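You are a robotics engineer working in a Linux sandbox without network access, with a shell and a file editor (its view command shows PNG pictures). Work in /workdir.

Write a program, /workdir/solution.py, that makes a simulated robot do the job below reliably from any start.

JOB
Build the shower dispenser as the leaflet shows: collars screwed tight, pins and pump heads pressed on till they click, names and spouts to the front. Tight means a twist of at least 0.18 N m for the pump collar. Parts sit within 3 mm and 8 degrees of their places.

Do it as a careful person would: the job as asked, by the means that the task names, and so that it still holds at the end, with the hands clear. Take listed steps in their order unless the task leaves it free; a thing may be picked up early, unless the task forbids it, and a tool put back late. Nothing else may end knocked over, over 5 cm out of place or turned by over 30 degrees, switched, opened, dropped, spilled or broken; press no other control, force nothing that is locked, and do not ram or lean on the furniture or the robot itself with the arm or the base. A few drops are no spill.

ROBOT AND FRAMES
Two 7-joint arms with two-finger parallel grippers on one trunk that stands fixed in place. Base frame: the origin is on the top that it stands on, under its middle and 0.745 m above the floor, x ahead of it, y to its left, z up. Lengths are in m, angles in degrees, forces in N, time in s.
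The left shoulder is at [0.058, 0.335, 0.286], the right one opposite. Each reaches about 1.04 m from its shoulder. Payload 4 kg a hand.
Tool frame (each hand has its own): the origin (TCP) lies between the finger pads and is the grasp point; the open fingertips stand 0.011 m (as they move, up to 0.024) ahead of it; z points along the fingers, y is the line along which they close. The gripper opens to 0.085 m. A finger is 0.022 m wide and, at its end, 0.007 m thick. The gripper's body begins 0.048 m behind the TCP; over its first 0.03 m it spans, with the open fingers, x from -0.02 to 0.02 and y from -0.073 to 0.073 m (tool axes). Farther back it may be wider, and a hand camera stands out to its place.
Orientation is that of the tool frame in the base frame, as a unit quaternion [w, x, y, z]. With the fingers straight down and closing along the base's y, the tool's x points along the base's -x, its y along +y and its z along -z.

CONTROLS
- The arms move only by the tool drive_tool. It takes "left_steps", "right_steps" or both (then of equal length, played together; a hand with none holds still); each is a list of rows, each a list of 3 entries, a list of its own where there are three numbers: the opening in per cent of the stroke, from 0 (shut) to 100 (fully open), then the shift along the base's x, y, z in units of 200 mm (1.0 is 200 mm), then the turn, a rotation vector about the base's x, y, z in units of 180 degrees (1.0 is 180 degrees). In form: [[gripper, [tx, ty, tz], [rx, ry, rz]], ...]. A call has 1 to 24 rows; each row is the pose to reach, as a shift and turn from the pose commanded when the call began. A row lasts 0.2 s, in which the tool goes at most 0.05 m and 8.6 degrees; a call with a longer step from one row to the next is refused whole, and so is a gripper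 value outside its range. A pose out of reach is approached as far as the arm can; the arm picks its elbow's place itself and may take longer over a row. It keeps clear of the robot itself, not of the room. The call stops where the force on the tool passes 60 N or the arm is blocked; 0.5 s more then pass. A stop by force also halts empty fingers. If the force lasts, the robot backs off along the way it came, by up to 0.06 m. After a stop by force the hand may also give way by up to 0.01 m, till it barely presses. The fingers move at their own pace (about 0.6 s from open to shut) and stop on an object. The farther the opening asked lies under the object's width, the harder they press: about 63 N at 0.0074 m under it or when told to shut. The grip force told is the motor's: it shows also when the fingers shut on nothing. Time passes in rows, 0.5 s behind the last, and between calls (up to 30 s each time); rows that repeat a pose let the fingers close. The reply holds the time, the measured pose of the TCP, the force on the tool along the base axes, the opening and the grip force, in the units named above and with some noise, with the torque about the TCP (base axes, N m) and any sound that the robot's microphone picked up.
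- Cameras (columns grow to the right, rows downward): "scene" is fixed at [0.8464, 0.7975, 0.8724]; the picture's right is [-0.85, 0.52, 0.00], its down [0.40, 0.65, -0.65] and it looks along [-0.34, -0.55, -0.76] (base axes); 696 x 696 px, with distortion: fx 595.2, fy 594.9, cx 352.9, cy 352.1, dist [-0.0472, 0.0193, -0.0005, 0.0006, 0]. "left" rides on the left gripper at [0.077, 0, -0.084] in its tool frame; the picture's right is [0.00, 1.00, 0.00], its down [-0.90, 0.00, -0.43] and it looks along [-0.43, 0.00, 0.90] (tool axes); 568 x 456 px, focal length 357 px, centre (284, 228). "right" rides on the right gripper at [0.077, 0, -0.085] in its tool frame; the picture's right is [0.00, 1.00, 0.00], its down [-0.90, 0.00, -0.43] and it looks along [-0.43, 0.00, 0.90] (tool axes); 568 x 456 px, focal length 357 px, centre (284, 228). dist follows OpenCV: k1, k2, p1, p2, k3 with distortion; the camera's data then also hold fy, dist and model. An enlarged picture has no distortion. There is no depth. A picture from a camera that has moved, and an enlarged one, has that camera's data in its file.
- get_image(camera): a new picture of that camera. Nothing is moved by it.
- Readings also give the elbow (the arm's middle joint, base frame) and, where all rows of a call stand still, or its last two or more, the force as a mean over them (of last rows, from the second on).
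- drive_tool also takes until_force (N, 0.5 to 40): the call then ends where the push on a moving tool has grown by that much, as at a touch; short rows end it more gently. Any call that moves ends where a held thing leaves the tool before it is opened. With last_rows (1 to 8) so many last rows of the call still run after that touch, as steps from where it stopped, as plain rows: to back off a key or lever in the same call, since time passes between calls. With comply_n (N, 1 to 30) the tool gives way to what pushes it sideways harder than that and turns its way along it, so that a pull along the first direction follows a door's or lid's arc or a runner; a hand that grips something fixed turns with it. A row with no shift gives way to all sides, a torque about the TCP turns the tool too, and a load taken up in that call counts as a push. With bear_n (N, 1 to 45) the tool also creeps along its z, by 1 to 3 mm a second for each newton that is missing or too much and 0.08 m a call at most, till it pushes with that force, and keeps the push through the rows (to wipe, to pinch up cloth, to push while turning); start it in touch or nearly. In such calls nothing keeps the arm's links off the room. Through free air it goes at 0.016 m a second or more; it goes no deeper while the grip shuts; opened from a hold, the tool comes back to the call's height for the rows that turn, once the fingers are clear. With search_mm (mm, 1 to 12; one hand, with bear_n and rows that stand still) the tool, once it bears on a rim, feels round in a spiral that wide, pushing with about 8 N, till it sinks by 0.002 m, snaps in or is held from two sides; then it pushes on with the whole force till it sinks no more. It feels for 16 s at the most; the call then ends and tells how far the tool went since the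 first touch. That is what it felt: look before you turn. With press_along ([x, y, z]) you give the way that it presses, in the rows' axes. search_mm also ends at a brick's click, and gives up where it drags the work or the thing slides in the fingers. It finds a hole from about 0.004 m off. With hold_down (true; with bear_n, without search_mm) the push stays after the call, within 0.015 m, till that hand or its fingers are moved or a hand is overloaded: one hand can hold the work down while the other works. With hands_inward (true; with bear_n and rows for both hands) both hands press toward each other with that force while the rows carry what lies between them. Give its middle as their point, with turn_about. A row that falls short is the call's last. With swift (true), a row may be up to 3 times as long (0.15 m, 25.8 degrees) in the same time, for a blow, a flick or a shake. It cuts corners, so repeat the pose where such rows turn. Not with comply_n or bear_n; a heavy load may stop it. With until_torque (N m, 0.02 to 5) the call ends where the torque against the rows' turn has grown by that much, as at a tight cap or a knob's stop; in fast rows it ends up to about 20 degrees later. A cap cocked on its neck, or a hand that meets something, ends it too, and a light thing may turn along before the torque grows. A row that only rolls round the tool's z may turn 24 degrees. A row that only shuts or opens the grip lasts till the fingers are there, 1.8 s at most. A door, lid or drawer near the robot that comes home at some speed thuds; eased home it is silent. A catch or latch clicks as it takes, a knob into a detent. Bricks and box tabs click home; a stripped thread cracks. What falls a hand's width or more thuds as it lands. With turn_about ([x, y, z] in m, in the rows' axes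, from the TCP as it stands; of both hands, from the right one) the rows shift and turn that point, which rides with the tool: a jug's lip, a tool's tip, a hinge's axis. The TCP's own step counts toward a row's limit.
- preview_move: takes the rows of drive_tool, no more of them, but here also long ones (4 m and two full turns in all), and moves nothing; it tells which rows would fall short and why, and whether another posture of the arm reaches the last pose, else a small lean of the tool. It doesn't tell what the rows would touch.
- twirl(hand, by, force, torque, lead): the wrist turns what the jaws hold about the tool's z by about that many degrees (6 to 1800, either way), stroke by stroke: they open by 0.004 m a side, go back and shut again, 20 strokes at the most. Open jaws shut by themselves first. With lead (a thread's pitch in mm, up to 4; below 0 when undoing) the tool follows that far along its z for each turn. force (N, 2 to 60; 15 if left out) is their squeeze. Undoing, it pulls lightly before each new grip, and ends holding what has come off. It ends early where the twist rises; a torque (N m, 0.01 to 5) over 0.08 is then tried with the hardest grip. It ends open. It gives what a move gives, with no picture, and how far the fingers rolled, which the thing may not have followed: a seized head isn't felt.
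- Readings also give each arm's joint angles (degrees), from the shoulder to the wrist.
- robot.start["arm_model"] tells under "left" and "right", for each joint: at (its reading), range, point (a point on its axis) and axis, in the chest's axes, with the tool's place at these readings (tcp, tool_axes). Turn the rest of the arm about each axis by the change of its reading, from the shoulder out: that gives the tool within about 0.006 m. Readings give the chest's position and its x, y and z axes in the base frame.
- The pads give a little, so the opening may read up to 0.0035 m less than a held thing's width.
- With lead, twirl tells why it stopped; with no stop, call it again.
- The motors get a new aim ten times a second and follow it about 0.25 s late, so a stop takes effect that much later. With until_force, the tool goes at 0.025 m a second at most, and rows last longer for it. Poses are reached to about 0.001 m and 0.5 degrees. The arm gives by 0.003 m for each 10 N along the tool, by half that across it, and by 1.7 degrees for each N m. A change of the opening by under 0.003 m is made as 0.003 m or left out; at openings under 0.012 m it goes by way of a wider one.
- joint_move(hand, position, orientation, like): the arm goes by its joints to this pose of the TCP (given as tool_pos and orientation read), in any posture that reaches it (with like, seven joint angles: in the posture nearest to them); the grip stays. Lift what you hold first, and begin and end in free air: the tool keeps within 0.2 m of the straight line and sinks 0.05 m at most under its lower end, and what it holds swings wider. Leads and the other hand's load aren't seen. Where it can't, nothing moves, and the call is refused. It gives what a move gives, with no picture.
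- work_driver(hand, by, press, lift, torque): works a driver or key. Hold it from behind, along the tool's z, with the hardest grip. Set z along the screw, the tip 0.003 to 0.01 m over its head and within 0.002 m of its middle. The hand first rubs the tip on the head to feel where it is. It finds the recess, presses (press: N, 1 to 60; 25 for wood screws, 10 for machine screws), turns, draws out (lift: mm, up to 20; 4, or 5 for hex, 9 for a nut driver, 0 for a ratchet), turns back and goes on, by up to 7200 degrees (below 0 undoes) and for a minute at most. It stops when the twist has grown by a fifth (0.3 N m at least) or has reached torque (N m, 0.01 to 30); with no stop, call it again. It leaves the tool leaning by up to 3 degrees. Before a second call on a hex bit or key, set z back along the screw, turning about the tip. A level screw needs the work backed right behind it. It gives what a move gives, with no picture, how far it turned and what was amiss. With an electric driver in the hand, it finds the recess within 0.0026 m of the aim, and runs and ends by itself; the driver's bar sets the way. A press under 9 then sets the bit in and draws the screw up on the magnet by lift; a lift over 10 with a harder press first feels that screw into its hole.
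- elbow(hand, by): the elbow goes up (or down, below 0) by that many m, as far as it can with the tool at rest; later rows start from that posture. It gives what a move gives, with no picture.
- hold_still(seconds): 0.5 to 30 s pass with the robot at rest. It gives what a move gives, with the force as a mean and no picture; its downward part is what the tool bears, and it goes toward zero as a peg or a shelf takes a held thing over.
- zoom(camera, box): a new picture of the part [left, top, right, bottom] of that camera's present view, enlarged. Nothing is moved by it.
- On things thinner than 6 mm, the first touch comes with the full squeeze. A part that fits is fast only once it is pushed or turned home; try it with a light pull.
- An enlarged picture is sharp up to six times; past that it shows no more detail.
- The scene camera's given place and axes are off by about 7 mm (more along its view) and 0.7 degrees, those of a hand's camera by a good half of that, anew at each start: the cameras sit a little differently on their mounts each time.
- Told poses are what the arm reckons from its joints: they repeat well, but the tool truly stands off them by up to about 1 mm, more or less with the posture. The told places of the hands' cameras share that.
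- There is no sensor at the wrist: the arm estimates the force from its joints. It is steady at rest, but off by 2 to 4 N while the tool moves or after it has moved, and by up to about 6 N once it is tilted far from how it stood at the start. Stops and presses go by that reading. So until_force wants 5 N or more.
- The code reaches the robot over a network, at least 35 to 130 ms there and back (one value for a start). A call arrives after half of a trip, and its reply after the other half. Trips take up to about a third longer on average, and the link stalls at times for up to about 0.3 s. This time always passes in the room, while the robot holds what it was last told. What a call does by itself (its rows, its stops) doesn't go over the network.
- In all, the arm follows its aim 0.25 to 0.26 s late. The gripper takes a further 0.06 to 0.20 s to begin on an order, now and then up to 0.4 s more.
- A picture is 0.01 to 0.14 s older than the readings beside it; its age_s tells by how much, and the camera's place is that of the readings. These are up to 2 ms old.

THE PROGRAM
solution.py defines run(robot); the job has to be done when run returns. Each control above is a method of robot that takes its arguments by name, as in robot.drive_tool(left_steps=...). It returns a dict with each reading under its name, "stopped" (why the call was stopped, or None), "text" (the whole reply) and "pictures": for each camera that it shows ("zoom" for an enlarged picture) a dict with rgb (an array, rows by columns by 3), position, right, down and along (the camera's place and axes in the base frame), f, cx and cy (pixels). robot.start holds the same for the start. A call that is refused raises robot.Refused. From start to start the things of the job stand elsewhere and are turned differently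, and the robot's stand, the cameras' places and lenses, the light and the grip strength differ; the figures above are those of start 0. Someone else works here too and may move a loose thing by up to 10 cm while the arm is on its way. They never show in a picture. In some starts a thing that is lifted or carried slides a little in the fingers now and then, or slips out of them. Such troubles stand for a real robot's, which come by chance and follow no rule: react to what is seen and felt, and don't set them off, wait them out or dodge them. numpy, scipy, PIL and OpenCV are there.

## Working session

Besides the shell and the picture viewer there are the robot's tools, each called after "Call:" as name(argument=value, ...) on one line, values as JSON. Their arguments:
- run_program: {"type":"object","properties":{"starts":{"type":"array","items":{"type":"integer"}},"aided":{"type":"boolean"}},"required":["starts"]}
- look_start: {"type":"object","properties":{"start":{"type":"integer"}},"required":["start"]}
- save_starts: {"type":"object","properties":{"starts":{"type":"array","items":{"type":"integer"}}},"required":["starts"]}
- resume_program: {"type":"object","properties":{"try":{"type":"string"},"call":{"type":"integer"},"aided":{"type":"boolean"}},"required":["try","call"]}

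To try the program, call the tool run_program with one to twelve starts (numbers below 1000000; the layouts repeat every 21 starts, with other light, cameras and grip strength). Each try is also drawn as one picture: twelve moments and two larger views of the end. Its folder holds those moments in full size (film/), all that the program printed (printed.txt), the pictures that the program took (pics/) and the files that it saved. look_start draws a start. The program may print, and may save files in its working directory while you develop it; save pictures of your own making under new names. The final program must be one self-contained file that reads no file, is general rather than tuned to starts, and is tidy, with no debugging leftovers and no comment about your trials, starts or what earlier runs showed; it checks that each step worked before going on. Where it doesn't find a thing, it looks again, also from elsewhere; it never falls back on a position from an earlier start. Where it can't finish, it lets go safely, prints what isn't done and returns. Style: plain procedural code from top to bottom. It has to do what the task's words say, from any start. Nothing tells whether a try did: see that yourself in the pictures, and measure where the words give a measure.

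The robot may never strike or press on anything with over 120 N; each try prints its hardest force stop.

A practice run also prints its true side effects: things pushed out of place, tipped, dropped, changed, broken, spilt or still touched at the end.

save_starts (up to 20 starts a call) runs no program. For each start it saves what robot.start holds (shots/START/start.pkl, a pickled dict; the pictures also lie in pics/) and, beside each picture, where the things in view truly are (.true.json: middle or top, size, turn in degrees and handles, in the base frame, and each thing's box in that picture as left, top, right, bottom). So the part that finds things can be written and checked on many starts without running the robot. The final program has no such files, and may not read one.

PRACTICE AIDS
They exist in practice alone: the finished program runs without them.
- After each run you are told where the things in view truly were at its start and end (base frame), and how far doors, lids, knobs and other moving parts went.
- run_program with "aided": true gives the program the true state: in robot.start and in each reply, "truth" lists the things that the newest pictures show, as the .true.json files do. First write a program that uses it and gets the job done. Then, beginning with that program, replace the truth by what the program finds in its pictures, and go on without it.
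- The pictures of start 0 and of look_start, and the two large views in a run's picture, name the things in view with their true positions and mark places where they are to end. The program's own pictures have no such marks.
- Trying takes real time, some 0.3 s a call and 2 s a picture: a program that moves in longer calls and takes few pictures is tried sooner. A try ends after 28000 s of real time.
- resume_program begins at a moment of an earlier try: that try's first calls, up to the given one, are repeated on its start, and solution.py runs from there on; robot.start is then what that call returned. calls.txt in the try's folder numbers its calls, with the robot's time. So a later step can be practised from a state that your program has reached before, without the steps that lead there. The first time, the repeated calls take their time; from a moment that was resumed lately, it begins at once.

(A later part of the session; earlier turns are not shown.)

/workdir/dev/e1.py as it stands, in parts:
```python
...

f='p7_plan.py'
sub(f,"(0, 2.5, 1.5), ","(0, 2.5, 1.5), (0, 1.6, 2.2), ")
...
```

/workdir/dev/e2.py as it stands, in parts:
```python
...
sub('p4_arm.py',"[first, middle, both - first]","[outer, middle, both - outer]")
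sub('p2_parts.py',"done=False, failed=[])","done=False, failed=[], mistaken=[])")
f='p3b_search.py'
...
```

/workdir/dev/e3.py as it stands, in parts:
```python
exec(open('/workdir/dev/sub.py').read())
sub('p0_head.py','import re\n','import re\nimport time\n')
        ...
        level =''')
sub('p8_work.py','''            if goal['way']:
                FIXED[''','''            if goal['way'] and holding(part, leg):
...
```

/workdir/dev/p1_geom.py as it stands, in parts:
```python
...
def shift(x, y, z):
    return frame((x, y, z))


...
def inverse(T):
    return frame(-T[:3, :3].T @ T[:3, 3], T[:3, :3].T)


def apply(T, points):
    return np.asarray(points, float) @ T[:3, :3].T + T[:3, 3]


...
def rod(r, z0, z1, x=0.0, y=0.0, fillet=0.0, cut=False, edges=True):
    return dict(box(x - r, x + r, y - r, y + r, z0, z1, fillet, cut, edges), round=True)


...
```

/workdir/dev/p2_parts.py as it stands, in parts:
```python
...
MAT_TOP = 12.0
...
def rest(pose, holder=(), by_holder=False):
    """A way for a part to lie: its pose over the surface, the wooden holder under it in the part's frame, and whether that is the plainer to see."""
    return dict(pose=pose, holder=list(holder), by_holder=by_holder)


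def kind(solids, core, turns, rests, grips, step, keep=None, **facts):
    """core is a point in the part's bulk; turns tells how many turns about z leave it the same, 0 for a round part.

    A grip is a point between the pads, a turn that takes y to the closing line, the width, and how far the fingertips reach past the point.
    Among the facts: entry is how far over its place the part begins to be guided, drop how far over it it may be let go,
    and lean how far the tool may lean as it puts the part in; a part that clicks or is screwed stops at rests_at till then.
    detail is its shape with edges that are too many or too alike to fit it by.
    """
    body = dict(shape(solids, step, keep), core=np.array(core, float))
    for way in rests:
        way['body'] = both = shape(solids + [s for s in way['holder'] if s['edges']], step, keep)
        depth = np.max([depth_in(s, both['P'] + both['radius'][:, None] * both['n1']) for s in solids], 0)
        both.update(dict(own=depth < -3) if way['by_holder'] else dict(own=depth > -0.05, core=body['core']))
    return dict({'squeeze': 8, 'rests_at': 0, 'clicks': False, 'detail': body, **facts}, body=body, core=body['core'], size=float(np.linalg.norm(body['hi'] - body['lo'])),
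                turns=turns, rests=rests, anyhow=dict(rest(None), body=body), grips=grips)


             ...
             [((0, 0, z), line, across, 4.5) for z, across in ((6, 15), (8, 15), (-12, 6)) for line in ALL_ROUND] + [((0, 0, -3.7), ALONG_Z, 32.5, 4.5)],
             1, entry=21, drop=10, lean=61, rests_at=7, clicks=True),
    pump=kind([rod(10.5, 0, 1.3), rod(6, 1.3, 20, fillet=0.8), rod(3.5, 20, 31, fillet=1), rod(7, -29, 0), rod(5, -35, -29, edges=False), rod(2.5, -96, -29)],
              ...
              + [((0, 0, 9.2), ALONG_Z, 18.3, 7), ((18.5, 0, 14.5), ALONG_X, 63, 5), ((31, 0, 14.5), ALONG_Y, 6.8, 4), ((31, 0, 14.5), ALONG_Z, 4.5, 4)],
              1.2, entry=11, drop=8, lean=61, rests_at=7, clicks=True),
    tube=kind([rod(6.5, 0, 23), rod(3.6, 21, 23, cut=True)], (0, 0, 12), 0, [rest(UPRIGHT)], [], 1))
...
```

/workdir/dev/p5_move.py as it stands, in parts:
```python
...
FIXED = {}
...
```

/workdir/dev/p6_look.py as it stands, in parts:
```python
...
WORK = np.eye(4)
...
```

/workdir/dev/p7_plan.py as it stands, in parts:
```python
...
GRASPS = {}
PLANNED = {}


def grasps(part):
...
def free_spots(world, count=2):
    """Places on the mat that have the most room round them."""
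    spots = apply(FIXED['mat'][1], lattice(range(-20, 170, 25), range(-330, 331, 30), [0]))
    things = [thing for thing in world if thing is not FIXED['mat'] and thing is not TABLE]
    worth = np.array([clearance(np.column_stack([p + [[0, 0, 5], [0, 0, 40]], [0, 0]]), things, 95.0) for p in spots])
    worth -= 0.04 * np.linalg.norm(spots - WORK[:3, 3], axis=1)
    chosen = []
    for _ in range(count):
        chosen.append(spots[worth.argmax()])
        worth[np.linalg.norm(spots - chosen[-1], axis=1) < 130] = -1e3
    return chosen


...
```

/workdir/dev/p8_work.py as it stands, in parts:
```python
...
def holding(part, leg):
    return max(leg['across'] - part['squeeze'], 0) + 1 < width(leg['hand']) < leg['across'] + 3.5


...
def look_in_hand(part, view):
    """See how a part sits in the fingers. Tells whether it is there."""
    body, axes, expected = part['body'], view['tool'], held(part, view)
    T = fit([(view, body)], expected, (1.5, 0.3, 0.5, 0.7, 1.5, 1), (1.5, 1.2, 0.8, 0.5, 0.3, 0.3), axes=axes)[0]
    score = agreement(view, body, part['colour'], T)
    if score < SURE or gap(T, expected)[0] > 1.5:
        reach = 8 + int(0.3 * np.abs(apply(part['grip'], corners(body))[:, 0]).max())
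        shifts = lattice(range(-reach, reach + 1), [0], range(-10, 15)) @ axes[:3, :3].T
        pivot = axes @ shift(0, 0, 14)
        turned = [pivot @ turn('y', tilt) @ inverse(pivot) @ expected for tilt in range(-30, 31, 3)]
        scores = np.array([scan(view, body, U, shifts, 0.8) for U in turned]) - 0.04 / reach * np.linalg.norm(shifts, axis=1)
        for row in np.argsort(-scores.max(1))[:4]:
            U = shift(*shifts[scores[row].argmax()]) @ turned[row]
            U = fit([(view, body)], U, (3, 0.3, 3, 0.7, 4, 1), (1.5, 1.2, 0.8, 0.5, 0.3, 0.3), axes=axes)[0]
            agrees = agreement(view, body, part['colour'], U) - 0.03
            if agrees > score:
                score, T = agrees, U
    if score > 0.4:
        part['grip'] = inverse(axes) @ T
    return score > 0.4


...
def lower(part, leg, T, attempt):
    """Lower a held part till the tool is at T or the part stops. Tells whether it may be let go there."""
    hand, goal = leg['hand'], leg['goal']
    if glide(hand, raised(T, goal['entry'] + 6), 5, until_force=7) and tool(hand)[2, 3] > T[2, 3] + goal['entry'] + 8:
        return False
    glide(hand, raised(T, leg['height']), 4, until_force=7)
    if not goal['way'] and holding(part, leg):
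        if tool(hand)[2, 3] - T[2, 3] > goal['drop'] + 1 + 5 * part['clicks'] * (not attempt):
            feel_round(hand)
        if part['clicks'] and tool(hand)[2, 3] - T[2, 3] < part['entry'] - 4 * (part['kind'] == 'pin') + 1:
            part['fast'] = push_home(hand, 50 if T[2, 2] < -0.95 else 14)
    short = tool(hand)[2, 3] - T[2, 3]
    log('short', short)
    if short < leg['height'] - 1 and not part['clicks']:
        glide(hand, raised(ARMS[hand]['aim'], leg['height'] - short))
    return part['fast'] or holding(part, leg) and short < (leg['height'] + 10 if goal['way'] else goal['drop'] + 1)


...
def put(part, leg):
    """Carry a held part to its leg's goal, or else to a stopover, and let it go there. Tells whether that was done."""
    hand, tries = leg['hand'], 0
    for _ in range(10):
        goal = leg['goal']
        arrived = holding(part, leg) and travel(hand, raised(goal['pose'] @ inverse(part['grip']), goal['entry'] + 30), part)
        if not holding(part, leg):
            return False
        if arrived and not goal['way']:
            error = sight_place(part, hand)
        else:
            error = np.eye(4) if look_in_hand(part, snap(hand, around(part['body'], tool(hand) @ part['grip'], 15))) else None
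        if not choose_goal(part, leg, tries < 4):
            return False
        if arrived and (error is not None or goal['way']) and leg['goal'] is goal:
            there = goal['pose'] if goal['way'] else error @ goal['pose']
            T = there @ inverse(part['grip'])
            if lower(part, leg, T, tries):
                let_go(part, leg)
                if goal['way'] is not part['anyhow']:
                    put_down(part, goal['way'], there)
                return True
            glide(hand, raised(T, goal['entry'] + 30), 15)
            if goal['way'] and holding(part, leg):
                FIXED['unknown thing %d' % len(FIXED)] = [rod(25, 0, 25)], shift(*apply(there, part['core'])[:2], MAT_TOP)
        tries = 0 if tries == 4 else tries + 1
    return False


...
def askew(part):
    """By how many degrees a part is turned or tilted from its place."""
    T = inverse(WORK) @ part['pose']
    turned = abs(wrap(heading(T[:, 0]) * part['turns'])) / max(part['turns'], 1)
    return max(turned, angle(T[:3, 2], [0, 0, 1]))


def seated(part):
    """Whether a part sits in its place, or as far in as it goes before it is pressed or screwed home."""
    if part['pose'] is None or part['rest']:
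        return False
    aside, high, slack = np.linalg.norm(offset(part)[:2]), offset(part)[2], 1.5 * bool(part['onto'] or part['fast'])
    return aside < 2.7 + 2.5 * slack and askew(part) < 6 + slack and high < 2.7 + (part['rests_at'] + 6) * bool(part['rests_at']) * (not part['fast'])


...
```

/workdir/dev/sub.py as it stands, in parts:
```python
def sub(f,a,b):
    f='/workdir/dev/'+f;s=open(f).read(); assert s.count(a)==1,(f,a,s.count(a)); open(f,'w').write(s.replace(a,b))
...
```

```bash
cd /workdir && cat dev/x0.py dev/x5.py dev/x4.py dev/mkres.py; head -c 600 dev/xs.py; cat dev/rd.py; cat /tmp/hs.py
```

```text
import pickle as _pk,time as _tm,sys as _sys,traceback as _tb
import warnings;warnings.filterwarnings('ignore')
np.set_printoptions(precision=2,suppress=True,linewidth=170)
_LOG=open('log.txt','w');_TXT=open('texts.txt','w');_N=dict(calls=0,pic=0,depth=0)
def six(T): return np.r_[T[:3,3],Rotation.from_matrix(T[:3,:3]).as_euler('xyz',degrees=True)]
def log(*a): print('%4d %6.1f'%(_N['calls'],STATE['reply']['time_s']),' '*_N['depth'],*a,file=_LOG,flush=True)
def _s(v):
    if isinstance(v,dict) and 'by_holder' in v: return 'way%d'%([i for k in KINDS.values() for i,w in enumerate(k['rests']) if w is v]+[-1])[0]
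    if isinstance(v,dict) and 'across' in v: return 'leg'
    if isinstance(v,dict): return v.get('name') or ('{'+','.join('%s:%s'%(k,_s(x)) for k,x in v.items() if k not in('body','holder','solids'))+'}' if 'P' not in v else 'body')
    if isinstance(v,np.ndarray) and v.shape==(4,4): return 'W'+str(six(inverse(WORK)@v).round(1))
    if isinstance(v,np.ndarray) and v.size>12: return 'arr%s'%(v.shape,)
    if isinstance(v,list) and len(v)>5: return 'list'
    if isinstance(v,(tuple,list)): return '('+','.join(_s(x) for x in v[:6])+')'
    if isinstance(v,float): return '%.2f'%v
    return str(v)
def _trace(name):
    f=globals()[name]
    def g(*a,**k):
        t=_tm.process_time();_N['depth']+=1
        try: r=f(*a,**k)
        finally: _N['depth']-=1
        log(name,' '.join(_s(x) for x in a),'->',_s(r),'cpu%.1f'%(_tm.process_time()-t));return r
    globals()[name]=g
_command=command
def _track(old,new,name):
    h=STATE['busy'];Tn=tool(h);To=_N.get('tool',Tn);_N['tool']=Tn;w=width(h)
    for t in new:
        c=np.array(t['centre'])*1000;same=[o for o in old if o['name']==t['name']]
        if not same or any(np.linalg.norm(np.array(o['centre'])*1000-c)<1.8 and abs(o['tilt']-t['tilt'])<3 for o in same): continue
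        gone=[o for o in same if not any(n['name']==t['name'] and np.linalg.norm(np.array(o['centre'])-n['centre'])<.0018 and abs(o['tilt']-n['tilt'])<3 for n in new)]
        if not gone: continue
        o=min(gone,key=lambda o:np.linalg.norm(np.array(o['centre'])*1000-c));b=np.array(o['centre'])*1000
        rel=apply(inverse(Tn),c)-apply(inverse(To),b)
        if np.linalg.norm(rel)<2 and np.linalg.norm(Tn[:3,3]-c)<100: continue
        if name=='zoom' and np.linalg.norm(b-c)>110: continue
        log('MOVED',name,t['name'],apply(inverse(WORK),b).round(),'->',apply(inverse(WORK),c).round(),'tilt',o['tilt'],t['tilt'],'yaw',o['yaw'],t['yaw'],'in tool',rel.round(),'dist %.0f'%np.linalg.norm(Tn[:3,3]-c))
def command(name,**k):
    _N['calls']+=1
    try: r=_command(name,**k)
    except STATE['robot'].Refused as e: log('REFUSED',name,e);raise
    extra={a:b for a,b in r.items() if not a.startswith(('left_','right_','chest')) and a not in('text','pictures','time_s','truth') and b}
    h=STATE['busy']
    if name not in('zoom',): print(_N['calls'],name,{a:b for a,b in k.items() if 'steps' not in a},r['text'],file=_TXT,flush=True)
    extra={a:(b[:110] if isinstance(b,str) else b) for a,b in extra.items() if 'joints allow' not in a and 'so far' not in a and not a.startswith('stopped in')}
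    if extra and name!='zoom': log('##',name,extra,r[h+'_ft_force'],r[h+'_gripper_width'],r[h+'_gripper_force'])
    if r.get('truth'): _track(_N.get('truth') or [],r['truth'],name);_N['truth']=r['truth']
    return r
_snap=snap
def snap(*a):
    v=_snap(*a);_N['pic']+=1;v['id']=_N['pic']
    _pk.dump(dict(view={k:x for k,x in v.items() if k not in('soft','rgb','like')},jpg=cv2.imencode('.jpg',v['rgb'],[1,96,cv2.IMWRITE_JPEG_SAMPLING_FACTOR,cv2.IMWRITE_JPEG_SAMPLING_FACTOR_444])[1],call=_N['calls'],truth=_N.get('truth'),state=_state(),reply={k:x for k,x in STATE['reply'].items() if k!='pictures'}),open('v%03d.pkl'%v['id'],'wb'))
    log('snap',v['name'],'#%d'%v['id'],'f%.0f'%v['f']);return v
def _state():
    return dict(CASTS={k:list(c) for k,c in CASTS.items()},EYES=dict(EYES),FIXED=dict(FIXED),WORK=WORK.copy(),ARMS={h:dict(a) for h,a in ARMS.items()},busy=STATE['busy'],LENSES={n:dict(l,rgb=l['rgb'].shape,soft=None) for n,l in LENSES.items()},parts=[dict({k:x for k,x in p.items() if k not in KINDS[p['kind']] and k not in('rest','onto')},rest=None if p['rest'] is None else [i for i,w in enumerate(p['rests']) if w is p['rest']]) for p in PARTS])
_N['truth']=None
def _parts():
    for p in PARTS: log(p['name'],_s(p['pose']),[i for i,w in enumerate(p['rests']) if w is p['rest']],p['done'])

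def restore(robot,blob):
    import base64,zlib
    s=_pk.loads(zlib.decompress(base64.b64decode(blob)))
    CASTS.update(s.get('CASTS',{}));EYES.update(s['EYES']);FIXED.update(s['FIXED']);WORK[:]=s['WORK'];set_base(WORK.copy());ARMS.update(s['ARMS']);STATE.update(robot=robot,reply=robot.start,busy=s['busy'],steady=False,clicks=0,bumps=0,give_up=_tm.process_time()+900)
    LENSES.update({n:dict(l,rgb=np.zeros(l['rgb'],'u1')) for n,l in s['LENSES'].items()});_N['calls']=s['call']
    PARTS[:]=kit();PARTS.extend(new_part('tube','tube','wood') for _ in s['parts'][len(PARTS):])
    for p,q in zip(PARTS,s['parts']): p.update({k:x for k,x in q.items() if k!='place'},rest=None if q['rest'] is None else p['rests'][q['rest'][0]] if q['rest'] else p['anyhow'])
def P(name): return [p for p in PARTS if p['name'].startswith(name)][0]
def feel(h,tag=''):
    r=STATE['reply'];log('feel',tag,six(inverse(WORK)@tool(h))[:3],'aim',six(inverse(WORK)@ARMS[h]['aim'])[:3],r[h+'_ft_force'],r[h+'_moment'],r[h+'_gripper_width'],r[h+'_gripper_force'])
for _n in 'calibrate travel look_from find_workplace recognise recognise_anyhow seek survey inspect find take put look_in_hand choose_goal feel_round push_home press tighten come_upright make_room get_ready'.split(): _trace(_n)
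_plan=plan
def plan(p,e=None):
    t=_tm.process_time();l=_plan(p,e)
    log('plan',p['name'],l and (l['hand'],'%.1f'%l['cost'],l['opening'],_s(p['pose']@l['G']),_s(l['goal']['pose']@l['G']),'%.1f'%l['height'],bool(l['goal']['way'])),'cpu%.1f'%(_tm.process_time()-t));return l
_sb=sight_base
def sight_base(*a):
    W=WORK.copy();_sb(*a);log('base',six(inverse(W)@WORK).round(1))
_fp=fit_part
def fit_part(p):
    if p is PARTS[0]: log(six(WORK),six(EYES['left']),six(EYES['right']));_parts()
    log('=====',p['name']);r=_fp(p);log('done' if r else 'FAILED',p['name'],_s(p['pose']));return r
_TR=dict(bottle='refill bottle',plate='name plate',pump='dosing pump',bar='locking bar',trough='drip trough',grid='drip grid',collar='pump collar',head='pump head')
_seen=set()
def _truth():
    for t in _N.get('truth') or []:
        c=np.array(t['centre'])*1000;mine=[p for p in PARTS if _TR.get(p['kind'])==t['name']]
        d=[np.linalg.norm(apply(p['pose'] if p['pose'] is not None else tool(STATE['busy'])@p['grip'],(p['body']['lo']+p['body']['hi'])/2)-c) for p in mine if p['pose'] is not None or p['grip'] is not None]
        key=(t['name'],tuple((c/8).round()))
        if min(d,default=99)>8 and key not in _seen and _N.get('ready'): _seen.add(key);log('TRUTH unknown',t['name'],apply(inverse(WORK),c).round(),t['yaw'],t['tilt'],'off %.0f'%min(d,default=99))
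_snap2=snap
def snap(*a):
    v=_snap2(*a);_truth();return v
_gr=get_ready
def get_ready(r):
    x=_gr(r);_N['ready']=1;return x
_run=run
def run(robot):
    try: _run(robot)
    except Exception: log(_tb.format_exc());raise
    finally: log('END cpu',_tm.process_time())
    snap('scene',around(BASE,WORK,30))
def rel():
    tr=_N['truth'];c=tool('left')[:3,3];R=WORK[:3,:3]
    def near(n,c): 
        t=min([t for t in tr if t['name']==n],key=lambda t:np.linalg.norm(np.array(t['centre'])*1000-c));return np.array(t['centre'])*1000,t['tilt']
    (a,ta),(b,tb)=near('pump head',c),near('dosing pump',c)
    return ((a-b)@R-[18.5,0,62.4]).round(1),ta,tb
def run(robot):
    restore(robot,BLOB)
    p=P('head of the orange');h='left';R=WORK[:3,:3]
    for dx,dy in [(0,0),(-1,0),(-2,0),(-3,0),(-4,0),(1,0),(2,0),(3,0),(-1,1.5),(-1,2.5),(-1,3.5),(-1,-1.5),(-1,-2.5),(-1,-3.5),(1.5,2),(-3,-2),(1.5,-2),(-3,2)]:
        err=sight_place(p,h);T=err@WORK@p['place']@inverse(p['grip']);U=shift(*R@[dx,dy,0])@T
        glide(h,raised(U,17),5,until_force=7);r0=rel();glide(h,U,4,until_force=7);s=((tool(h)-U)[:3,3]@R).round(1);r1=rel();msg=''
        if s[2]>8.2:
            t0=STATE['reply']['time_s'];feel_round(h);msg='felt %s %s %.0fs %s'%(((tool(h)-U)[:3,3]@R).round(1),rel(),STATE['reply']['time_s']-t0,re.findall(r'sank|no way|held from|gave up|dragg|slid',STATE['reply']['text']))
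        log('EXP',dx,dy,'err',(err[:3,3]@R).round(1)[:2],'hover',r0[0][:2],'touch',s,r1,msg,'grip',six(p['grip']).round(1))
        if STATE['clicks']: log('EXP clicked');break
        glide(h,raised(tool(h),12),4);glide(h,raised(T,41),15)
def run(robot):
    restore(robot,BLOB)
    for part in PARTS:
        if not part['done']:
            part['done']=fit_part(part)
            if not part['done'] or part['kind']==_UNTIL: break
    print('Not done:',[p['name'] for p in PARTS if not p['done']])
_UNTIL='collar'
"""mkres.py run view -> dev/xs.py with the state at the hold_still before that view; prints the call to resume at"""
exec(open('/workdir/dev/dv.py').read())
import base64,zlib,json
r,k=sys.argv[1],int(sys.argv[2]);D=pickle.load(open('%s/v%03d.pkl'%(rundir(r),k),'rb'));s=D['state']
if 'LENSES' not in s:
    s['LENSES']={}
    for n in('scene','left','right'):
        p=json.load(open('%s/pics/000_%s.json'%(rundir(r),n)));p['rgb']=np.array(Image.open('%s/pics/000_%s.png'%(rundir(r),n)))[...,:3]
        l=as_view(p,n);s['LENSES'][n]=dict(l,rgb=l['rgb'].shape,soft=None)
calls=[l.split() for l in open(rundir(r)+'/calls.txt')];calls={int(c[0]):c[3] for c in calls if c[0].isdigit()}
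c=D['call']
while calls[c]=='zoom': c-=1
s['call']=c;print('resume at',r,c,calls[c])
open('/workdir/dev/xs.py','w').write('BLOB=%r\n'%base64.b64encode(zlib.compress(pickle.dumps(s),9)).decode())
BLOB='eNrVfQdYE0v3N70IKigqYkMURVE6SlF3AQGlKVIEAamhhJ4CUgWkSqQZqRYUCyIqNqy4wYINrgWxYcFCjKBgwQYX+W+yCYnlsklecu/35fHJZnfnzJw95XfOnJnFJLEtxpuEGJ8EshpJ3MzEwdGBTP8pFoLxJ5A94F/jw4ihETEanr7hOIxGKDGEEOSNw3nHkEmynjiMb3gYnoAj+hLIm8kkcUZLMkkyzA9psplsLZRGNhP2IWeQV5HVrIWtRdPIgVIkcT9CTASGTiLib0DOykTuipKEF5Ht7OysBuAP48taiED2yTJTvNUd2T+3MRISYn4kMEKqQvnlABm+HSgZOII+SqAs5xgKMFWPwey8xOvbB6lk9387+qY3H41qlQFtbnz+IJWixKZ2yf1paFTNlT5OG4vYY63tdmzv24pGZVOv5bOwmD1Wr3ZTXQyJx7G8FDv6n0UHolFF2Bl2jS1gc6hr9WLdvAI0KsfzBut0OTh0r2pyvpiFRkWWb3hVXsgeq3tu6aNPZBQqWsuxrLGvcthjuSga59qlo40lb7aj9NU29lizveONV5eiUR07sGty82Y2lWLZU3dnMiqViN"""rd.py RUN a b: readings of calls a..b in the work frame"""
exec(open('/workdir/dev/dv.py').read())
r,a,b=sys.argv[1],int(sys.argv[2]),int(sys.argv[3])
k=max(int(re.search(r'#(\d+)',l)[1]) for l in open(rundir(r)+'/log.txt') if ' snap ' in l and int(l.split()[0])<=a)
getv(r,k);h=STATE['busy']
txt=open(rundir(r)+'/texts.txt').read()
for m in re.finditer(r'\n(\d+) ([a-z_]+) (\{.*?)(?=\n\d+ [a-z_]+ \{)',txt,re.S):
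    if a<=int(m[1])<=b:
        d={k:ast.literal_eval(x) for k,x in re.findall(r'\n((?:left|right)_[a-z_ ]+): (.*)',m[3])}
        if h+'_tool_pos' not in d: continue
        w,x,y,z=d[h+'_orientation'];T=frame(np.array(d[h+'_tool_pos'])*1000,Rotation.from_quat([x,y,z,w]).as_matrix())
        print(m[1],m[2][:5],W(T),'F',(WORK[:3,:3].T@d[h+'_ft_force']).round(1),'M',(WORK[:3,:3].T@d[h+'_moment']).round(2),d[h+'_gripper_width'],d[h+'_gripper_force'],re.findall(r'heard.*',m[3]),'stop' if 'stopped in' in m[3] else '')
exec(open('/workdir/dev/dv.py').read())
kind=sys.argv[1]
for d in sorted(glob.glob('/workdir/runs/02[347]_start*')):
    r=d.split('/')[-1];L=open(d+'/log.txt').read().split('\n')
    txt=open(d+'/texts.txt').read()
    C={int(m[1]):(m[2],m[3]) for m in re.finditer(r'\n(\d+) ([a-z_]+) (\{.*?)(?=\n\d+ [a-z_]+ \{)',txt,re.S)}
    cur=None;k=None
    for l in L:
        if '=====' in l: cur=l.split('===== ')[1]
        if ' snap ' in l: k=int(re.search(r'#(\d+)',l)[1])
        if cur and kind in cur and 'choose_goal' in l: c0=int(l.split()[0]);k0=k
        if cur and kind in cur and 'push_home' in l and 'c0' in dir() and c0:
            c1=int(l.split()[0]);v=getv(r,k0);h=STATE['busy'];p=P(cur)
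            D=pickle.load(open('%s/v%03d.pkl'%(d,k0),'rb'))
            G=p['grip'];rows=[]
            if G is None: continue
            for c in range(c0+1,c1):
                if c not in C: continue
                e={k:ast.literal_eval(x) for k,x in re.findall(r'\n((?:left|right)_[a-z_ ]+): (.*)',C[c][1])}
                w,x,y,z=e[h+'_orientation'];T=frame(np.array(e[h+'_tool_pos'])*1000,Rotation.from_quat([x,y,z,w]).as_matrix())
                rows.append((W(T@G)[:3]-p['place'][:3,3],e[h+'_ft_force'][2],'snap' in C[c][1]))
            tr=[t for t in D['truth'] or [] if t['name']=='dosing pump']
            t=min(tr,key=lambda t:np.linalg.norm(apply(inverse(WORK),np.array(t['centre'])*1000)[:2]-p['place'][:2,3])) if tr else None
            tt=(apply(inverse(WORK),np.array(t['centre'])*1000)[:2]-p['place'][:2,3]).round(1) if t else None
            print(r[:3]+r[9:],cur[12:15],'pump',tt,t and t['tilt'],'hover',rows[0][0][:2].round(1),'touch',rows[1][0].round(1),' '.join('%.0f/%.0f%s'%(a[2],f,'!'*s) for a,f,s in rows[2:9]),'end',rows[-1][0][:2].round(1))
            c0=0
```

```bash
cd /workdir && timeout 500 python /tmp/hs.py head | cut -c1-170; grep EXP runs/028_start61/log.txt | cut -c1-250
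```

```text
02322 gre pump [-2.  -1.6] 0 hover [ 0.5 -0.3] touch [ 1.2 -0.7  8.5] 8/7 7/11 6/17 5/22 5/29 0/30! end [ 2.  -0.9]
02322 ora pump [-2.  -0.8] 0 hover [0.7 0.6] touch [0.9 0.2 6.6] 7/4 6/11 5/18 4/23 2/24 -1/28! end [1.8 0.1]
02322 blu pump [-0.8 -1.7] 0 hover [0.6 0.1] touch [ 1.6 -0.2  7.8] 8/8 7/11 6/17 5/24 0/24! end [ 1.6 -0.3]
02323 gre pump [-0.9 -0.9] 0 hover [ 0.6 -0.1] touch [ 1.  -0.2  7.9] 8/4 6/10 5/15 2/16! end [ 1.3 -0.1]
02323 ora pump [ 0.1 -0.4] 0 hover [ 1.3 -0.2] touch [1.5 0.1 7.4] 7/4 6/9 5/15 4/22 3/23 -0/28! end [ 2.8 -0.1]
02323 blu pump [-0.2 -1.7] 0 hover [ 0.4 -0.9] touch [ 0.6 -0.8  7.6] 7/3 6/10 6/15 5/21 1/20! end [ 1.6 -0.5]
02324 gre pump [0.1 0.7] 0 hover [0.4 0.2] touch [0.8 0.  6.7] 6/4 6/10 5/16 5/21 0/21! end [ 1.7 -0.2]
02324 ora pump [-0.2 -1.1] 0 hover [ 0.6 -1.2] touch [ 0.6 -1.   6.9] 7/6 6/13 5/18 4/23 -0/22! end [ 1.4 -1.3]
02324 blu pump [ 0.1 -0.2] 0 hover [0.8 0.2] touch [ 1.4 -0.1  9.6] 8/4 6/7 5/14 4/19 0/20! end [ 1.8 -0.1]
02327 gre pump [-0.8 -1. ] 0 hover [ 0.6 -0.9] touch [ 1.1 -0.5  7.6] 7/7 6/11 5/18 4/22 0/22! end [ 1.6 -0.5]
02327 ora pump [ 0.  -0.4] 0 hover [ 0.8 -0.1] touch [1.6 0.2 7.1] 7/5 6/13 5/17 4/24 1/23! end [2.7 0.7]
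02327 blu pump [ 0.3 -0.8] 0 hover [2.9 0.4] touch [3.1 0.1 8.1] 8/4 6/6 5/12 2/15 0/18! end [3.9 0.3]
02328 gre pump [ 0.9 -1.1] 0 hover [ 1.  -0.6] touch [ 1.6 -0.6  5.8] 6/4 5/11 5/15 4/21 -1/21! end [ 2.4 -1.4]
02328 ora pump [1.5 0.1] 0 hover [ 0.9 -0.7] touch [ 1.6 -0.5  7.3] 7/4 7/9 6/15 5/21 0/22! end [ 2.8 -0.9]
02328 blu pump [0.7 0.4] 0 hover [1.1 1.2] touch [1.6 1.  8.1] 8/5 7/11 6/18 5/23 1/22! end [2.3 1.1]
02329 gre pump [-2.  -1.6] 0 hover [-0.1 -1.4] touch [-0.  -1.3  7. ] 6/5 6/14 5/19 4/25 -0/23! end [ 0.4 -1.3]
02329 ora pump [-0.8 -0.4] 0 hover [ 0.8 -0.1] touch [1.2 0.  5.3] 5/7 4/13 1/15! end [1.7 0.2]
02329 blu pump [-0.2 -0.9] 0 hover [0.5 0.4] touch [0.8 0.  7.8] 8/8 6/13 5/17 4/22 4/28 -1/29! end [1.3 0.5]
02331 gre pump [-1.1  1.5] 0 hover [0.2 0.1] touch [0.3 0.2 6.3] 6/5 5/14 5/19 0/20! end [0.6 0.1]
02331 ora pump [0.  0.9] 0 hover [1.3 0.3] touch [2.1 0.2 8. ] 8/9 7/15 5/20 5/25 4/31 -1/32! end [2.3 0.8]
02331 blu pump [-0.1  1.2] 0 hover [0.  0.6] touch [0.8 1.  6.3] 6/6 6/13 4/19 0/19! end [1.1 1.3]
02332 gre pump [0.  0.1] 0 hover [ 0.8 -0.4] touch [1.3 0.1 9.1] 8/9 8/14 7/21 6/27 1/27! end [1.8 0. ]
02332 ora pump [ 0.3 -0.2] 0 hover [1.6 0.4] touch [1.6 0.6 7.7] 7/9 7/15 6/21 5/27 0/26! end [2.3 1. ]
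02332 blu pump [ 0.3 -0.1] 0 hover [1.2 0.5] touch [2.  0.3 9. ] 9/10 7/15 6/21 6/26 4/31 4/36 1/39 end [3.3 1.3]
02335 gre pump [ 0.1 -0.9] 0 hover [ 0.8 -0.6] touch [ 2.  -0.7  7. ] 7/7 6/14 5/21 5/26 1/25! end [ 2.5 -0.8]
02335 ora pump [-1.6 -0.2] 0 hover [0.2 0.7] touch [0.2 0.7 6.6] 6/8 5/12 4/19 -0/18! end [1.  0.4]
02335 blu pump [-1.6  0.2] 0 hover [-1.5 -0.2] touch [-0.2 -0.2  6.2] 6/6 5/15 4/20 3/22 -1/25! end [ 0.6 -0.4]
02339 gre pump [-2.4 -1.1] 0 hover [ 0.2 -0.7] touch [ 0.2 -0.6  9.2] 9/4 8/11 7/16 7/21 2/22! end [ 1.2 -1. ]
02339 ora pump [-2.7 -2.6] 0 hover [ 1.1 -1.8] touch [ 1.  -1.7  7.8] 8/5 6/10 6/15 5/21 1/21! end [ 1.8 -1.9]
02339 blu pump [-2.2 -2. ] 0 hover [ 0.8 -0.3] touch [ 0.7 -0.9  8.6] 8/6 7/10 6/15 5/21 2/21! end [ 1.9 -0.9]
02340 gre pump [ 1.1 -0.1] 0 hover [1.3 0. ] touch [1.9 0.1 9.2] 9/8 7/12 6/19 6/24 5/30 1/30! end [2.6 0. ]
02340 ora pump [ 1.5 -0.6] 0 hover [1.3 0.2] touch [1.2 0.3 9. ] 8/7 7/12 7/18 6/25 3/24 1/31! end [2.6 0.3]
02340 blu pump [1.5 0. ] 0 hover [0.6 0.1] touch [0.6 0.4 9.2] 9/5 9/12 7/16 6/22 5/28 1/29! end [1.9 0.6]
02341 gre pump [ 0.8 -0.3] 0 hover [0.6 0.7] touch [1.3 0.3 7.1] 7/5 6/12 5/17 4/23 0/20! end [2.2 0.4]
02341 ora pump [ 0.4 -0.9] 0 hover [0.4 0.7] touch [0.9 0.1 6.5] 6/8 5/13 4/19 4/25 -1/22! end [1.7 0. ]
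02341 blu pump [ 0.9 -1.3] 0 hover [ 0.7 -0.3] touch [1.3 0.2 6.5] 6/6 4/10 4/15 3/22 -1/20! end [1.6 0.1]
02442 gre pump [-0.3 -0.6] 0 hover [-0.  -0.1] touch [ 1.1 -0.6  6.7] 6/5 5/13 4/18 4/24 -1/25! end [ 2.1 -0.9]
02442 ora pump [-1.  -0.8] 0 hover [0.7 0.4] touch [1.1 0.2 5.9] 5/4 5/12 4/18 -1/18! end [ 1.4 -0.1]
02442 blu pump [-0.1 -0.4] 0 hover [ 1.4 -0.1] touch [1.1 0.3 6.9] 7/5 6/12 5/20 4/26 -0/24! end [1.5 0.5]
02443 gre pump [-0.1  0.1] 0 hover [1.6 0.7] touch [ 2.  -0.1  7.7] 8/6 6/12 6/17 5/23 4/29 -0/28! end [ 2.5 -0.7]
02443 ora pump [ 1. -1.] 0 hover [ 1.2 -0.5] touch [ 1.6 -0.8  5.5] 5/5 5/12 3/15 0/18! end [ 2.5 -1.2]
02443 blu pump [ 0.7 -0.8] 0 hover [2.1 0.5] touch [2.  0.4 7.9] 7/4 7/11 6/16 5/23 3/23 -0/29! end [2.8 0. ]
02444 gre pump [-1.3  1.1] 0 hover [-0.1  1. ] touch [-0.   0.2  5.5] 5/5 5/12 2/13 -0/17! end [0.7 0.1]
02444 ora pump [1.2 0.5] 0 hover [0.8 0.1] touch [1.2 0.1 8.4] 8/5 8/10 6/16 6/22 1/23! end [2.  0.3]
02444 blu pump [-0.2  0.6] 0 hover [1.  0.8] touch [0.8 0.4 8.8] 9/7 7/12 6/17 6/22 4/28 0/28! end [1.5 0.8]
02445 gre pump [ 1.  -0.1] 0 hover [ 0.2 -0.2] touch [ 0.5 -0.3  8.1] 8/4 7/10 6/16 5/21 1/20! end [ 1.6 -0.7]
02445 ora pump [-0.2 -0.3] 0 hover [-0.4 -0.4] touch [-0.1 -0.5  7.3] 7/7 6/12 5/16 4/23 3/28 -1/28! end [ 0.5 -0.6]
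02445 blu pump [2.  0.1] 0 hover [1.2 0.2] touch [ 2.7 -0.5  8.1] 8/6 7/11 6/17 5/23 1/22! end [ 3.3 -0.4]
02446 gre pump [-1.  -0.9] 0 hover [ 0.  -0.5] touch [ 0.1 -0.7  6.3] 6/7 6/12 4/19 -0/18! end [ 0.6 -0.7]
02446 ora pump [ 0.6 -0.8] 0 hover [0.9 0.1] touch [2.  0.  7.5] 8/7 7/14 5/20 5/25 -0/25! end [2.6 0.3]
02446 blu pump [ 0.2 -0.6] 0 hover [0.8 0. ] touch [0.8 0.3 6.6] 6/7 6/13 4/20 -0/18! end [1.3 0.4]
02447 gre pump [ 0.4 -1. ] 0 hover [ 1.3 -1. ] touch [ 2.  -1.1  5.9] 6/5 5/14 4/20 0/21! end [ 2.6 -1. ]
02447 ora pump [ 0.  -1.2] 0 hover [ 0.8 -0.9] touch [ 1.1 -0.6  7.6] 7/8 7/12 6/18 4/25 4/30 -1/27! end [ 2.4 -0.3]
02447 blu pump [-0.5 -1.1] 0 hover [-0.7  0.3] touch [-0.6  0.2  6.3] 6/5 5/13 5/17 4/24 -0/22! end [0.4 0.6]
02454 gre pump [0.3 0.1] 0 hover [1.3 0.5] touch [ 1.4 -0.1  5.6] 5/6 4/11 3/18 -1/16! end [ 2.  -0.1]
02454 ora pump [0.6 0.2] 0 hover [1.7 0.3] touch [ 2.2 -0.1  7.6] 8/6 6/12 6/17 5/24 4/30 -1/30! end [3.4 0.2]
02454 blu pump [ 1.1 -0.2] 0 hover [1.3 0.7] touch [2.3 0.7 7.7] 8/6 7/12 6/17 5/23 0/22! end [3.2 0.8]
02457 gre pump [1.2 0.5] 0 hover [-0.6  0.3] touch [-0.2 -0.3  6.7] 6/6 6/11 5/16 4/22 -0/22! end [ 1.  -0.1]
02457 ora pump [0.7 0.9] 0 hover [ 2.4 -0.7] touch [ 2.8 -0.8  9.3] 9/7 5/8 4/13 1/14! end [ 3.6 -0.7]
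02457 blu pump [1.5 0.1] 0 hover [-0.7 -0.8] touch [-0.4 -0.6  7.3] 7/4 6/10 5/17 1/16! end [ 0.9 -0.9]
02458 gre pump [0.9 0.8] 0 hover [0.2 0.4] touch [1.2 0.4 7. ] 7/9 7/15 6/20 1/20! end [1.8 0.5]
02458 ora pump [ 1.1 -0.9] 0 hover [ 0.3 -0.5] touch [ 0.9 -0.6  7. ] 7/7 7/12 6/18 5/23 3/24 -0/30! end [ 2.2 -0.2]
02458 blu pump [ 1.6 -2.1] 0 hover [ 1.3 -0.1] touch [ 1.3 -0.5  8.1] 8/9 7/12 6/16 5/21 4/26 -0/26! end [ 2.8 -0.4]
02459 gre pump [ 0.4 -1.3] 0 hover [ 0.7 -2.1] touch [ 1.3 -1.8  7.1] 7/3 7/9 5/15 5/20 4/26 -1/25! end [ 2.8 -1.7]
02459 ora pump [ 0.2 -1.8] 0 hover [ 1.6 -0.5] touch [ 1.9 -0.9  4.9] 5/6 4/11 1/13 -1/17! end [ 2.2 -1. ]
02459 blu pump [ 0.2 -1.8] 0 hover [ 1.  -0.1] touch [ 1.8 -0.6  5.5] 6/6 5/12 2/14 0/18! end [ 2.4 -0.6]
027100 gre pump [-1.7 -1.3] 0 hover [-0.1  0.2] touch [0.  0.3 8.6] 8/6 8/11 6/16 6/22 4/26 0/25! end [0.8 0.1]
027100 ora pump [-1.3 -0.6] 0 hover [ 1.  -0.6] touch [ 1.4 -0.2  7.5] 7/6 7/12 6/16 5/22 4/27 -1/26! end [ 2.8 -0.6]
027100 blu pump [-0.6 -0.4] 0 hover [0.6 0.4] touch [2.3 1.1 9.5] 10/6 10/13 10/19 7/19 2/17 2/22 1/28 end [2.7 0.7]
02760 gre pump [0.  0.5] 0 hover [ 0.2 -1. ] touch [ 0.6 -0.7  7.4] 7/5 7/13 6/17 5/23 4/28 0/29! end [ 2.  -1.2]
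02760 ora pump [ 1.2 -0.6] 0 hover [ 1.4 -0.1] touch [ 1.5 -0.3  6.8] 6/4 6/11 5/16 1/15! end [ 2.2 -0.3]
02760 blu pump [1.1 0.1] 0 hover [0.5 0.2] touch [0.9 0.4 7.3] 7/5 6/11 5/16 4/22 -0/21! end [ 1.6 -0.2]
02761 gre pump [-0.5 -0.4] 0 hover [0.8 0.1] touch [ 0.6 -0.1  7.9] 8/6 7/12 6/18 5/24 1/23! end [1.7 0. ]
02761 ora pump [-0.2 -0.5] 0 hover [1.2 0.6] touch [2.5 0.5 9. ] 9/9 9/16 8/23 4/20 4/27 3/34 2/40 end [3.5 0.3]
02761 ora pump [-2.2 -1.9] 0 hover [-1.2 -0.5] touch [-0.3 -0.9  5. ] 5/7 4/12 2/16 -1/20! end [ 0.6 -1. ]
02761 blu pump [-0.6 -1.3] 0 hover [ 0.3 -0.2] touch [1.3 0.  9.5] 10/8 10/15 9/21 7/21 5/26 4/28 -3/24 end [4.6 0.7]
02761 blu pump [-1.5 -0.9] 0 hover [3.5 3.2] touch [ 4.1  2.6 11.7] 12/7 12/10 11/14 11/15 end [4.8 3.1]
02761 blu pump [-1.6 -0.7] 0 hover [-2.5 -2.4] touch [-2.1 -1.9 11.3] 11/8 11/10 11/13 10/15 end [-1.3 -2.5]
02762 gre pump [ 0.3 -0.3] 0 hover [1.7 0.7] touch [1.6 0.  5.4] 5/6 5/13 2/14! end [2.1 0. ]
02762 ora pump [-0.6 -1.3] 0 hover [ 0.8 -0.8] touch [ 0.7 -0.8  7.1] 6/6 6/12 5/18 4/24 -0/24! end [ 1.5 -0.4]
02762 blu pump [0.1 0.1] 0 hover [ 0.3 -0.7] touch [ 1.1 -0.4  7.6] 7/6 6/12 5/18 5/24 0/23! end [1.6 0.1]
02763 gre pump [-1.8 -1.7] 0 hover [-0.3 -0.2] touch [ 0.9 -0.5  6.3] 6/5 6/12 4/19 -0/19! end [ 1.  -1.1]
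02763 ora pump [-1.5 -2.1] 0 hover [-0.4 -0.7] touch [ 0.7 -0.9  7.4] 7/7 6/12 5/18 4/26 2/22 -1/29! end [ 1.7 -0.9]
02763 blu pump [-1.8 -0.8] 0 hover [0.2 0.5] touch [-0.   1.2  8.6] 8/6 6/12 5/18 2/19 2/28 -2/27! end [1. 1.]
02764 gre pump [1.  0.8] 0 hover [ 0.8 -0.2] touch [ 1.7 -0.4  5.5] 5/8 4/13 2/15 -0/19! end [ 2.6 -0.8]
02764 ora pump [0.  0.5] 0 hover [0.3 0.8] touch [1.4 0.3 7.6] 8/7 6/11 5/17 4/23 -0/22! end [2.3 0.5]
02764 blu pump [ 1.  -0.2] 0 hover [ 1.4 -0.3] touch [2.2 0.1 8. ] 8/8 6/13 6/18 4/24 -1/21! end [3.1 0.1]
02765 gre pump [ 0.5 -0.5] 0 hover [0.2 0.1] touch [1.1 0.2 6.8] 6/5 6/11 5/16 2/19 0/24! end [2.  0.2]
02765 ora pump [ 1.2 -1.3] 0 hover [ 1.4 -0.1] touch [1.9 0.1 5.2] 5/5 5/12 1/14! end [2.9 0.2]
02766 gre pump [1.6 1.5] 0 hover [0.2 0.8] touch [0.1 0.6 6.8] 6/6 5/9 4/16 3/21 -1/21! end [0.7 0.4]
02766 ora pump [0.4 1.5] 0 hover [-0.1  0. ] touch [0.8 0.2 7.8] 8/6 6/11 5/17 5/23 0/23! end [1.4 0.5]
02766 blu pump [0.3 0.1] 0 hover [-0.3  0.5] touch [-0.4  0.3  8.2] 8/5 6/10 6/16 5/22 0/21! end [0.8 0.2]
 887 1439.9  EXP 0 0 err [1.  0.3] hover [1.6 0.2] touch [-0.1 -0.   9.2] (array([2.3, 0.9, 9.5]), 0, 0) felt [-1.5 -1.   3.4] (array([ 0.8, -0.5,  3.5]), 2, 0) 17s [] grip [ -0.7  -0.   27.3 179.8  -0.3  29.6]
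 894 1447.6  EXP -1 0 err [-0.7  0. ] hover [19.7 -0. ] touch [-0.7 -0.8  4.5] (array([19.7, -0. , -1.4]), 2, 4)  grip [ -1.3  -0.   27.3 179.5  -0.8  29.3]
 902 1472.1  EXP -2 0 err [-3.   0.3] hover [17.6  0.7] touch [-0.1  0.8 15.4] (array([18.3,  1.4,  9.6]), 2, 5) felt [ 3.   1.  15.4] (array([19. ,  0.7,  9.6]), 2, 6) 17s [] grip [ -1.4   0.   27.3 179.3  -1.3  29.1]
 910 1496.8  EXP -3 0 err [-4.   1.3] hover [15.5 -0.1] touch [ 0.5 -0.3 16.3] (array([14.7,  0.6,  9.6]), 2, 4) felt [ 1.8  1.7 16.3] (array([14.7,  0.6,  9.6]), 3, 5) 17s [] grip [ -1.6   0.   27.3 179.1  -1.5  28.9]
 918 1521.2  EXP -4 0 err [-3.1 -0.2] hover [13.3  0.7] touch [ 0.7  0.5 16.4] (array([13.3,  0.7,  8.6]), 3, 4) felt [ 3.5  0.3 16.2] (array([15.4,  0. ,  8.6]), 3, 5) 17s [] grip [ -1.8  -0.   27.3 178.9  -1.7  28.9]
 926 1545.4  EXP 1 0 err [-1.7 -1.4] hover [16.1 -2.1] touch [-0.1  0.1 15.7] (array([15.4, -2.8,  7.6]), 5, 5) felt [ 2.9  0.7 15.5] (array([17.5, -2.1,  7.6]), 5, 6) 17s [] grip [ -2.   -0.   27.3 178.8  -2.   28.8]
 934 1569.5  EXP 2 0 err [-1.6 -0.7] hover [16.1 -2.1] touch [ 0.6 -0.5 15. ] (array([17.6, -2. ,  7.6]), 5, 4) felt [ 2.9 -0.5 14.7] (array([19. , -2. ,  7.6]), 6, 6) 17s [] grip [ -2.4  -0.1  27.3 178.4  -2.5  28.5]
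 941 1577.1  EXP 3 0 err [-0.1 -0.7] hover [19.7 -1.3] touch [0.6 0.2 4.9] (array([21.1, -1.3, -3.4]), 6, 4)  grip [ -2.6  -0.1  27.3 178.3  -2.6  28.4]
 949 1601.5  EXP -1 1.5 err [ 0.5 -2.1] hover [12.6 -1.5] touch [-0.4 -0.1 15.6] (array([14. , -1.5,  7.6]), 5, 4) felt [ 3.2  0.3 15.5] (array([15.4, -1.5,  7.6]), 6, 6) 17s [] grip [ -2.7  -0.1  27.3 178.2  -2.8  28.4]
 957 1625.6  EXP -1 2.5 err [ 0.4 -2.7] hover [12.6  0. ] touch [-0.3  1.1 15.2] (array([11.9,  0.7,  7.6]), 7, 5) felt [ 2.1  0.8 15.5] (array([14. , -1.4,  7.6]), 7, 6) 17s [] grip [ -2.8  -0.1  27.3 178.2  -2.8  28.3]
 965 1650.0  EXP -1 3.5 err [ 0.9 -4.7] hover [14.  -1.4] touch [-0.2 -0.3 14.8] (array([15.4, -1.4,  6.6]), 7, 4) felt [ 2.5 -0.1 14.9] (array([15.4, -2.9,  6.6]), 8, 6) 17s [] grip [ -3.   -0.   27.3 178.1  -3.   28.3]
 973 1674.2  EXP -1 -1.5 err [ 1.7 -4.8] hover [14.  -5.7] touch [-0.9  0.2 15.1] (array([13.3, -6.4,  6.6]), 8, 5) felt [ 0.6 -1.7 15.1] (array([15.4, -5.7,  6.6]), 8, 5) 17s [] grip [ -3.2  -0.   27.4 178.1  -3.   28.1]
 981 1698.3  EXP -1 -2.5 err [ 1.7 -5.5] hover [15.4 -8.5] touch [-0.9 -1.1 14.5] (array([14.7, -9.2,  6.6]), 8, 4) felt [ 3.5 -0.  13. ] (array([18.2, -8.5,  4.6]), 9, 5) 17s [] grip [ -3.3  -0.1  27.4 178.2  -2.8  28. ]
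 989 1722.5  EXP -1 -3.5 err [ 0.9 -4.9] hover [15.4 -9.9] touch [-0.7  0.4 14.6] (array([14. , -8.5,  6.6]), 9, 5) felt [ 2.1  1.2 14.9] (array([16.1, -9.2,  6.6]), 9, 6) 17s [] grip [ -3.3  -0.   27.5 178.4  -2.6  28. ]
 997 1746.7  EXP 1.5 2 err [ 1.3 -5.3] hover [17.5 -3.6] touch [ 0.1  0.2 13.8] (array([17.5, -3.6,  5.6]), 9, 4) felt [ 2.1  0.8 13.6] (array([18.9, -3.6,  5.6]), 10, 5) 17s [] grip [ -3.4  -0.   27.5 178.4  -2.6  27.9]
1005 1771.1  EXP -3 -2 err [ 1.1 -4.6] hover [11.9 -6.4] touch [-0.6  0.3 14.8] (array([11.9, -6.4,  6.6]), 9, 5) felt [ 2.5  0.3 14.7] (array([14. , -7.2,  6.6]), 9, 6) 17s [] grip [ -3.6  -0.1  27.5 178.1  -3.1  28. ]
1013 1795.2  EXP 1.5 -2 err [ 0.9 -4.6] hover [16.1 -7.9] touch [-0.5 -0.3 14.6] (array([16.8, -7.2,  5.6]), 10, 4) felt [-2.2 -0.2 13.7] (array([16.8, -8.6,  4.6]), 11, 3) 17s [] grip [ -3.7  -0.1  27.5 178.   -3.4  28.1]
1021 1819.5  EXP -3 2 err [ 0.7 -4.9] hover [11.2 -2.9] touch [-1.4  1.4 14.8] (array([10.5, -3.6,  6.6]), 10, 5) felt [ 0.1  2.3 14.7] (array([11.9, -2.2,  6.6]), 10, 5) 17s [] grip [ -3.9  -0.1  27.5 177.8  -3.8  28.2]
```

```bash
cd /workdir && cat dev/sub.py && cp -r dev /tmp/dev_v1 2>/dev/null; cat > /tmp/e5.py <<'EOF'
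exec(open('/workdir/dev/sub.py').read())
sub('p2_parts.py',"""    and lean how far the tool may lean as it puts the part in; a part that clicks or is screwed stops at rests_at till then.
""","""    and lean how far the tool may lean as it puts the part in; a part that clicks or is screwed stops at rests_at till then.
    One that clicks may bear on a rim till it is lower than caught. aim_back is how far past its place the hand's camera would lead it.
""")
sub('p2_parts.py',"""    return dict({'squeeze': 8, 'rests_at': 0, 'clicks': False, 'detail': body, **facts}, body=body, core=body['core'], size=float(np.linalg.norm(body['hi'] - body['lo'])),
                turns=turns, rests=rests, anyhow=dict(rest(None), body=body), grips=grips)""",
"""    return dict({'squeeze': 8, 'rests_at': 0, 'clicks': False, 'aim_back': 0.4, 'detail': body, **facts}, body=body, core=body['core'],
                size=float(np.linalg.norm(body['hi'] - body['lo'])), turns=turns, rests=rests, anyhow=dict(rest(None), body=body), grips=grips)""")
sub('p2_parts.py',"1, entry=21, drop=10, lean=61, rests_at=7, clicks=True),","1, entry=21, drop=10, lean=61, rests_at=7, clicks=True, caught=18),")
sub('p2_parts.py',"1.2, entry=11, drop=8, lean=61, rests_at=7, clicks=True),","1.2, entry=11, drop=7.4, lean=61, rests_at=7, clicks=True, caught=8.4, aim_back=1.0),")
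sub('p8_work.py',"goal['drop'] + 1 + 5 * part['clicks'] * (not attempt):","goal['drop'] + 1 + 5 * (part['kind'] == 'pin' and not attempt):")
sub('p8_work.py',"< part['entry'] - 4 * (part['kind'] == 'pin') + 1:","< part['caught']:")
sub('p8_work.py',"""            T = there @ inverse(part['grip'])
""","""            T = there @ inverse(part['grip'])
            T[:2, 3] -= part['aim_back'] * T[:2, 0]
""")
sub('p8_work.py',"""            if goal['way'] and holding(part, leg):
                FIXED['unknown thing %d' % len(FIXED)] = [rod(25, 0, 25)], shift(*apply(there, part['core'])[:2], MAT_TOP)
""","""            if goal['way'] and holding(part, leg):
                BLOCKED_SPOTS.append(apply(there, part['core']))
                tries = 3
""")
sub('p7_plan.py',"PLANNED = {}\n","PLANNED = {}\nBLOCKED_SPOTS = []\n")
sub('p7_plan.py',"""    worth -= 0.04 * np.linalg.norm(spots - WORK[:3, 3], axis=1)
""","""    worth -= 0.04 * np.linalg.norm(spots - WORK[:3, 3], axis=1) + sum(np.maximum(80 - np.linalg.norm(spots - p, axis=1), 0) for p in BLOCKED_SPOTS)
""")
sub('p8_work.py',"for tilt in range(-30, 31, 3)]","for tilt in range(-48, 49, 3)]")
sub('p8_work.py',"""    return aside < 2.7 + 2.5 * slack and askew(part) < 6 + slack and high < 2.7 + (part['rests_at'] + 6) * bool(part['rests_at']) * (not part['fast'])""",
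"""    loose = part['rests_at'] and not part['fast']
    return aside < 2.7 + 2.5 * slack and askew(part) < 6 + slack and high < 2.7 + (part['rests_at'] + 6 if loose else slack)""")
EOF
python /tmp/e5.py && grep -n "lower(part\|aim_back\|caught" dev/p*.py | cut -c1-200
```

```text
def sub(f,a,b):
    f='/workdir/dev/'+f;s=open(f).read(); assert s.count(a)==1,(f,a,s.count(a)); open(f,'w').write(s.replace(a,b))
def between_(f,a,b,new):
    f='/workdir/dev/'+f;s=open(f).read();i=s.index(a);j=s.index(b,i) if b else len(s);open(f,'w').write(s[:i]+new+s[j:])
dev/p2_parts.py:37:    One that clicks may bear on a rim till it is lower than caught. aim_back is how far past its place the hand's camera would lead it.
dev/p2_parts.py:45:    return dict({'squeeze': 8, 'rests_at': 0, 'clicks': False, 'aim_back': 0.4, 'detail': body, **facts}, body=body, core=body['core'],
dev/p2_parts.py:85:             1, entry=21, drop=10, lean=61, rests_at=7, clicks=True, caught=18),
dev/p2_parts.py:97:              1.2, entry=11, drop=7.4, lean=61, rests_at=7, clicks=True, caught=8.4, aim_back=1.0),
dev/p8_work.py:322:def lower(part, leg, T, attempt):
dev/p8_work.py:331:        if part['clicks'] and tool(hand)[2, 3] - T[2, 3] < part['caught']:
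dev/p8_work.py:364:            T[:2, 3] -= part['aim_back'] * T[:2, 0]
dev/p8_work.py:365:            if lower(part, leg, T, tries):
```

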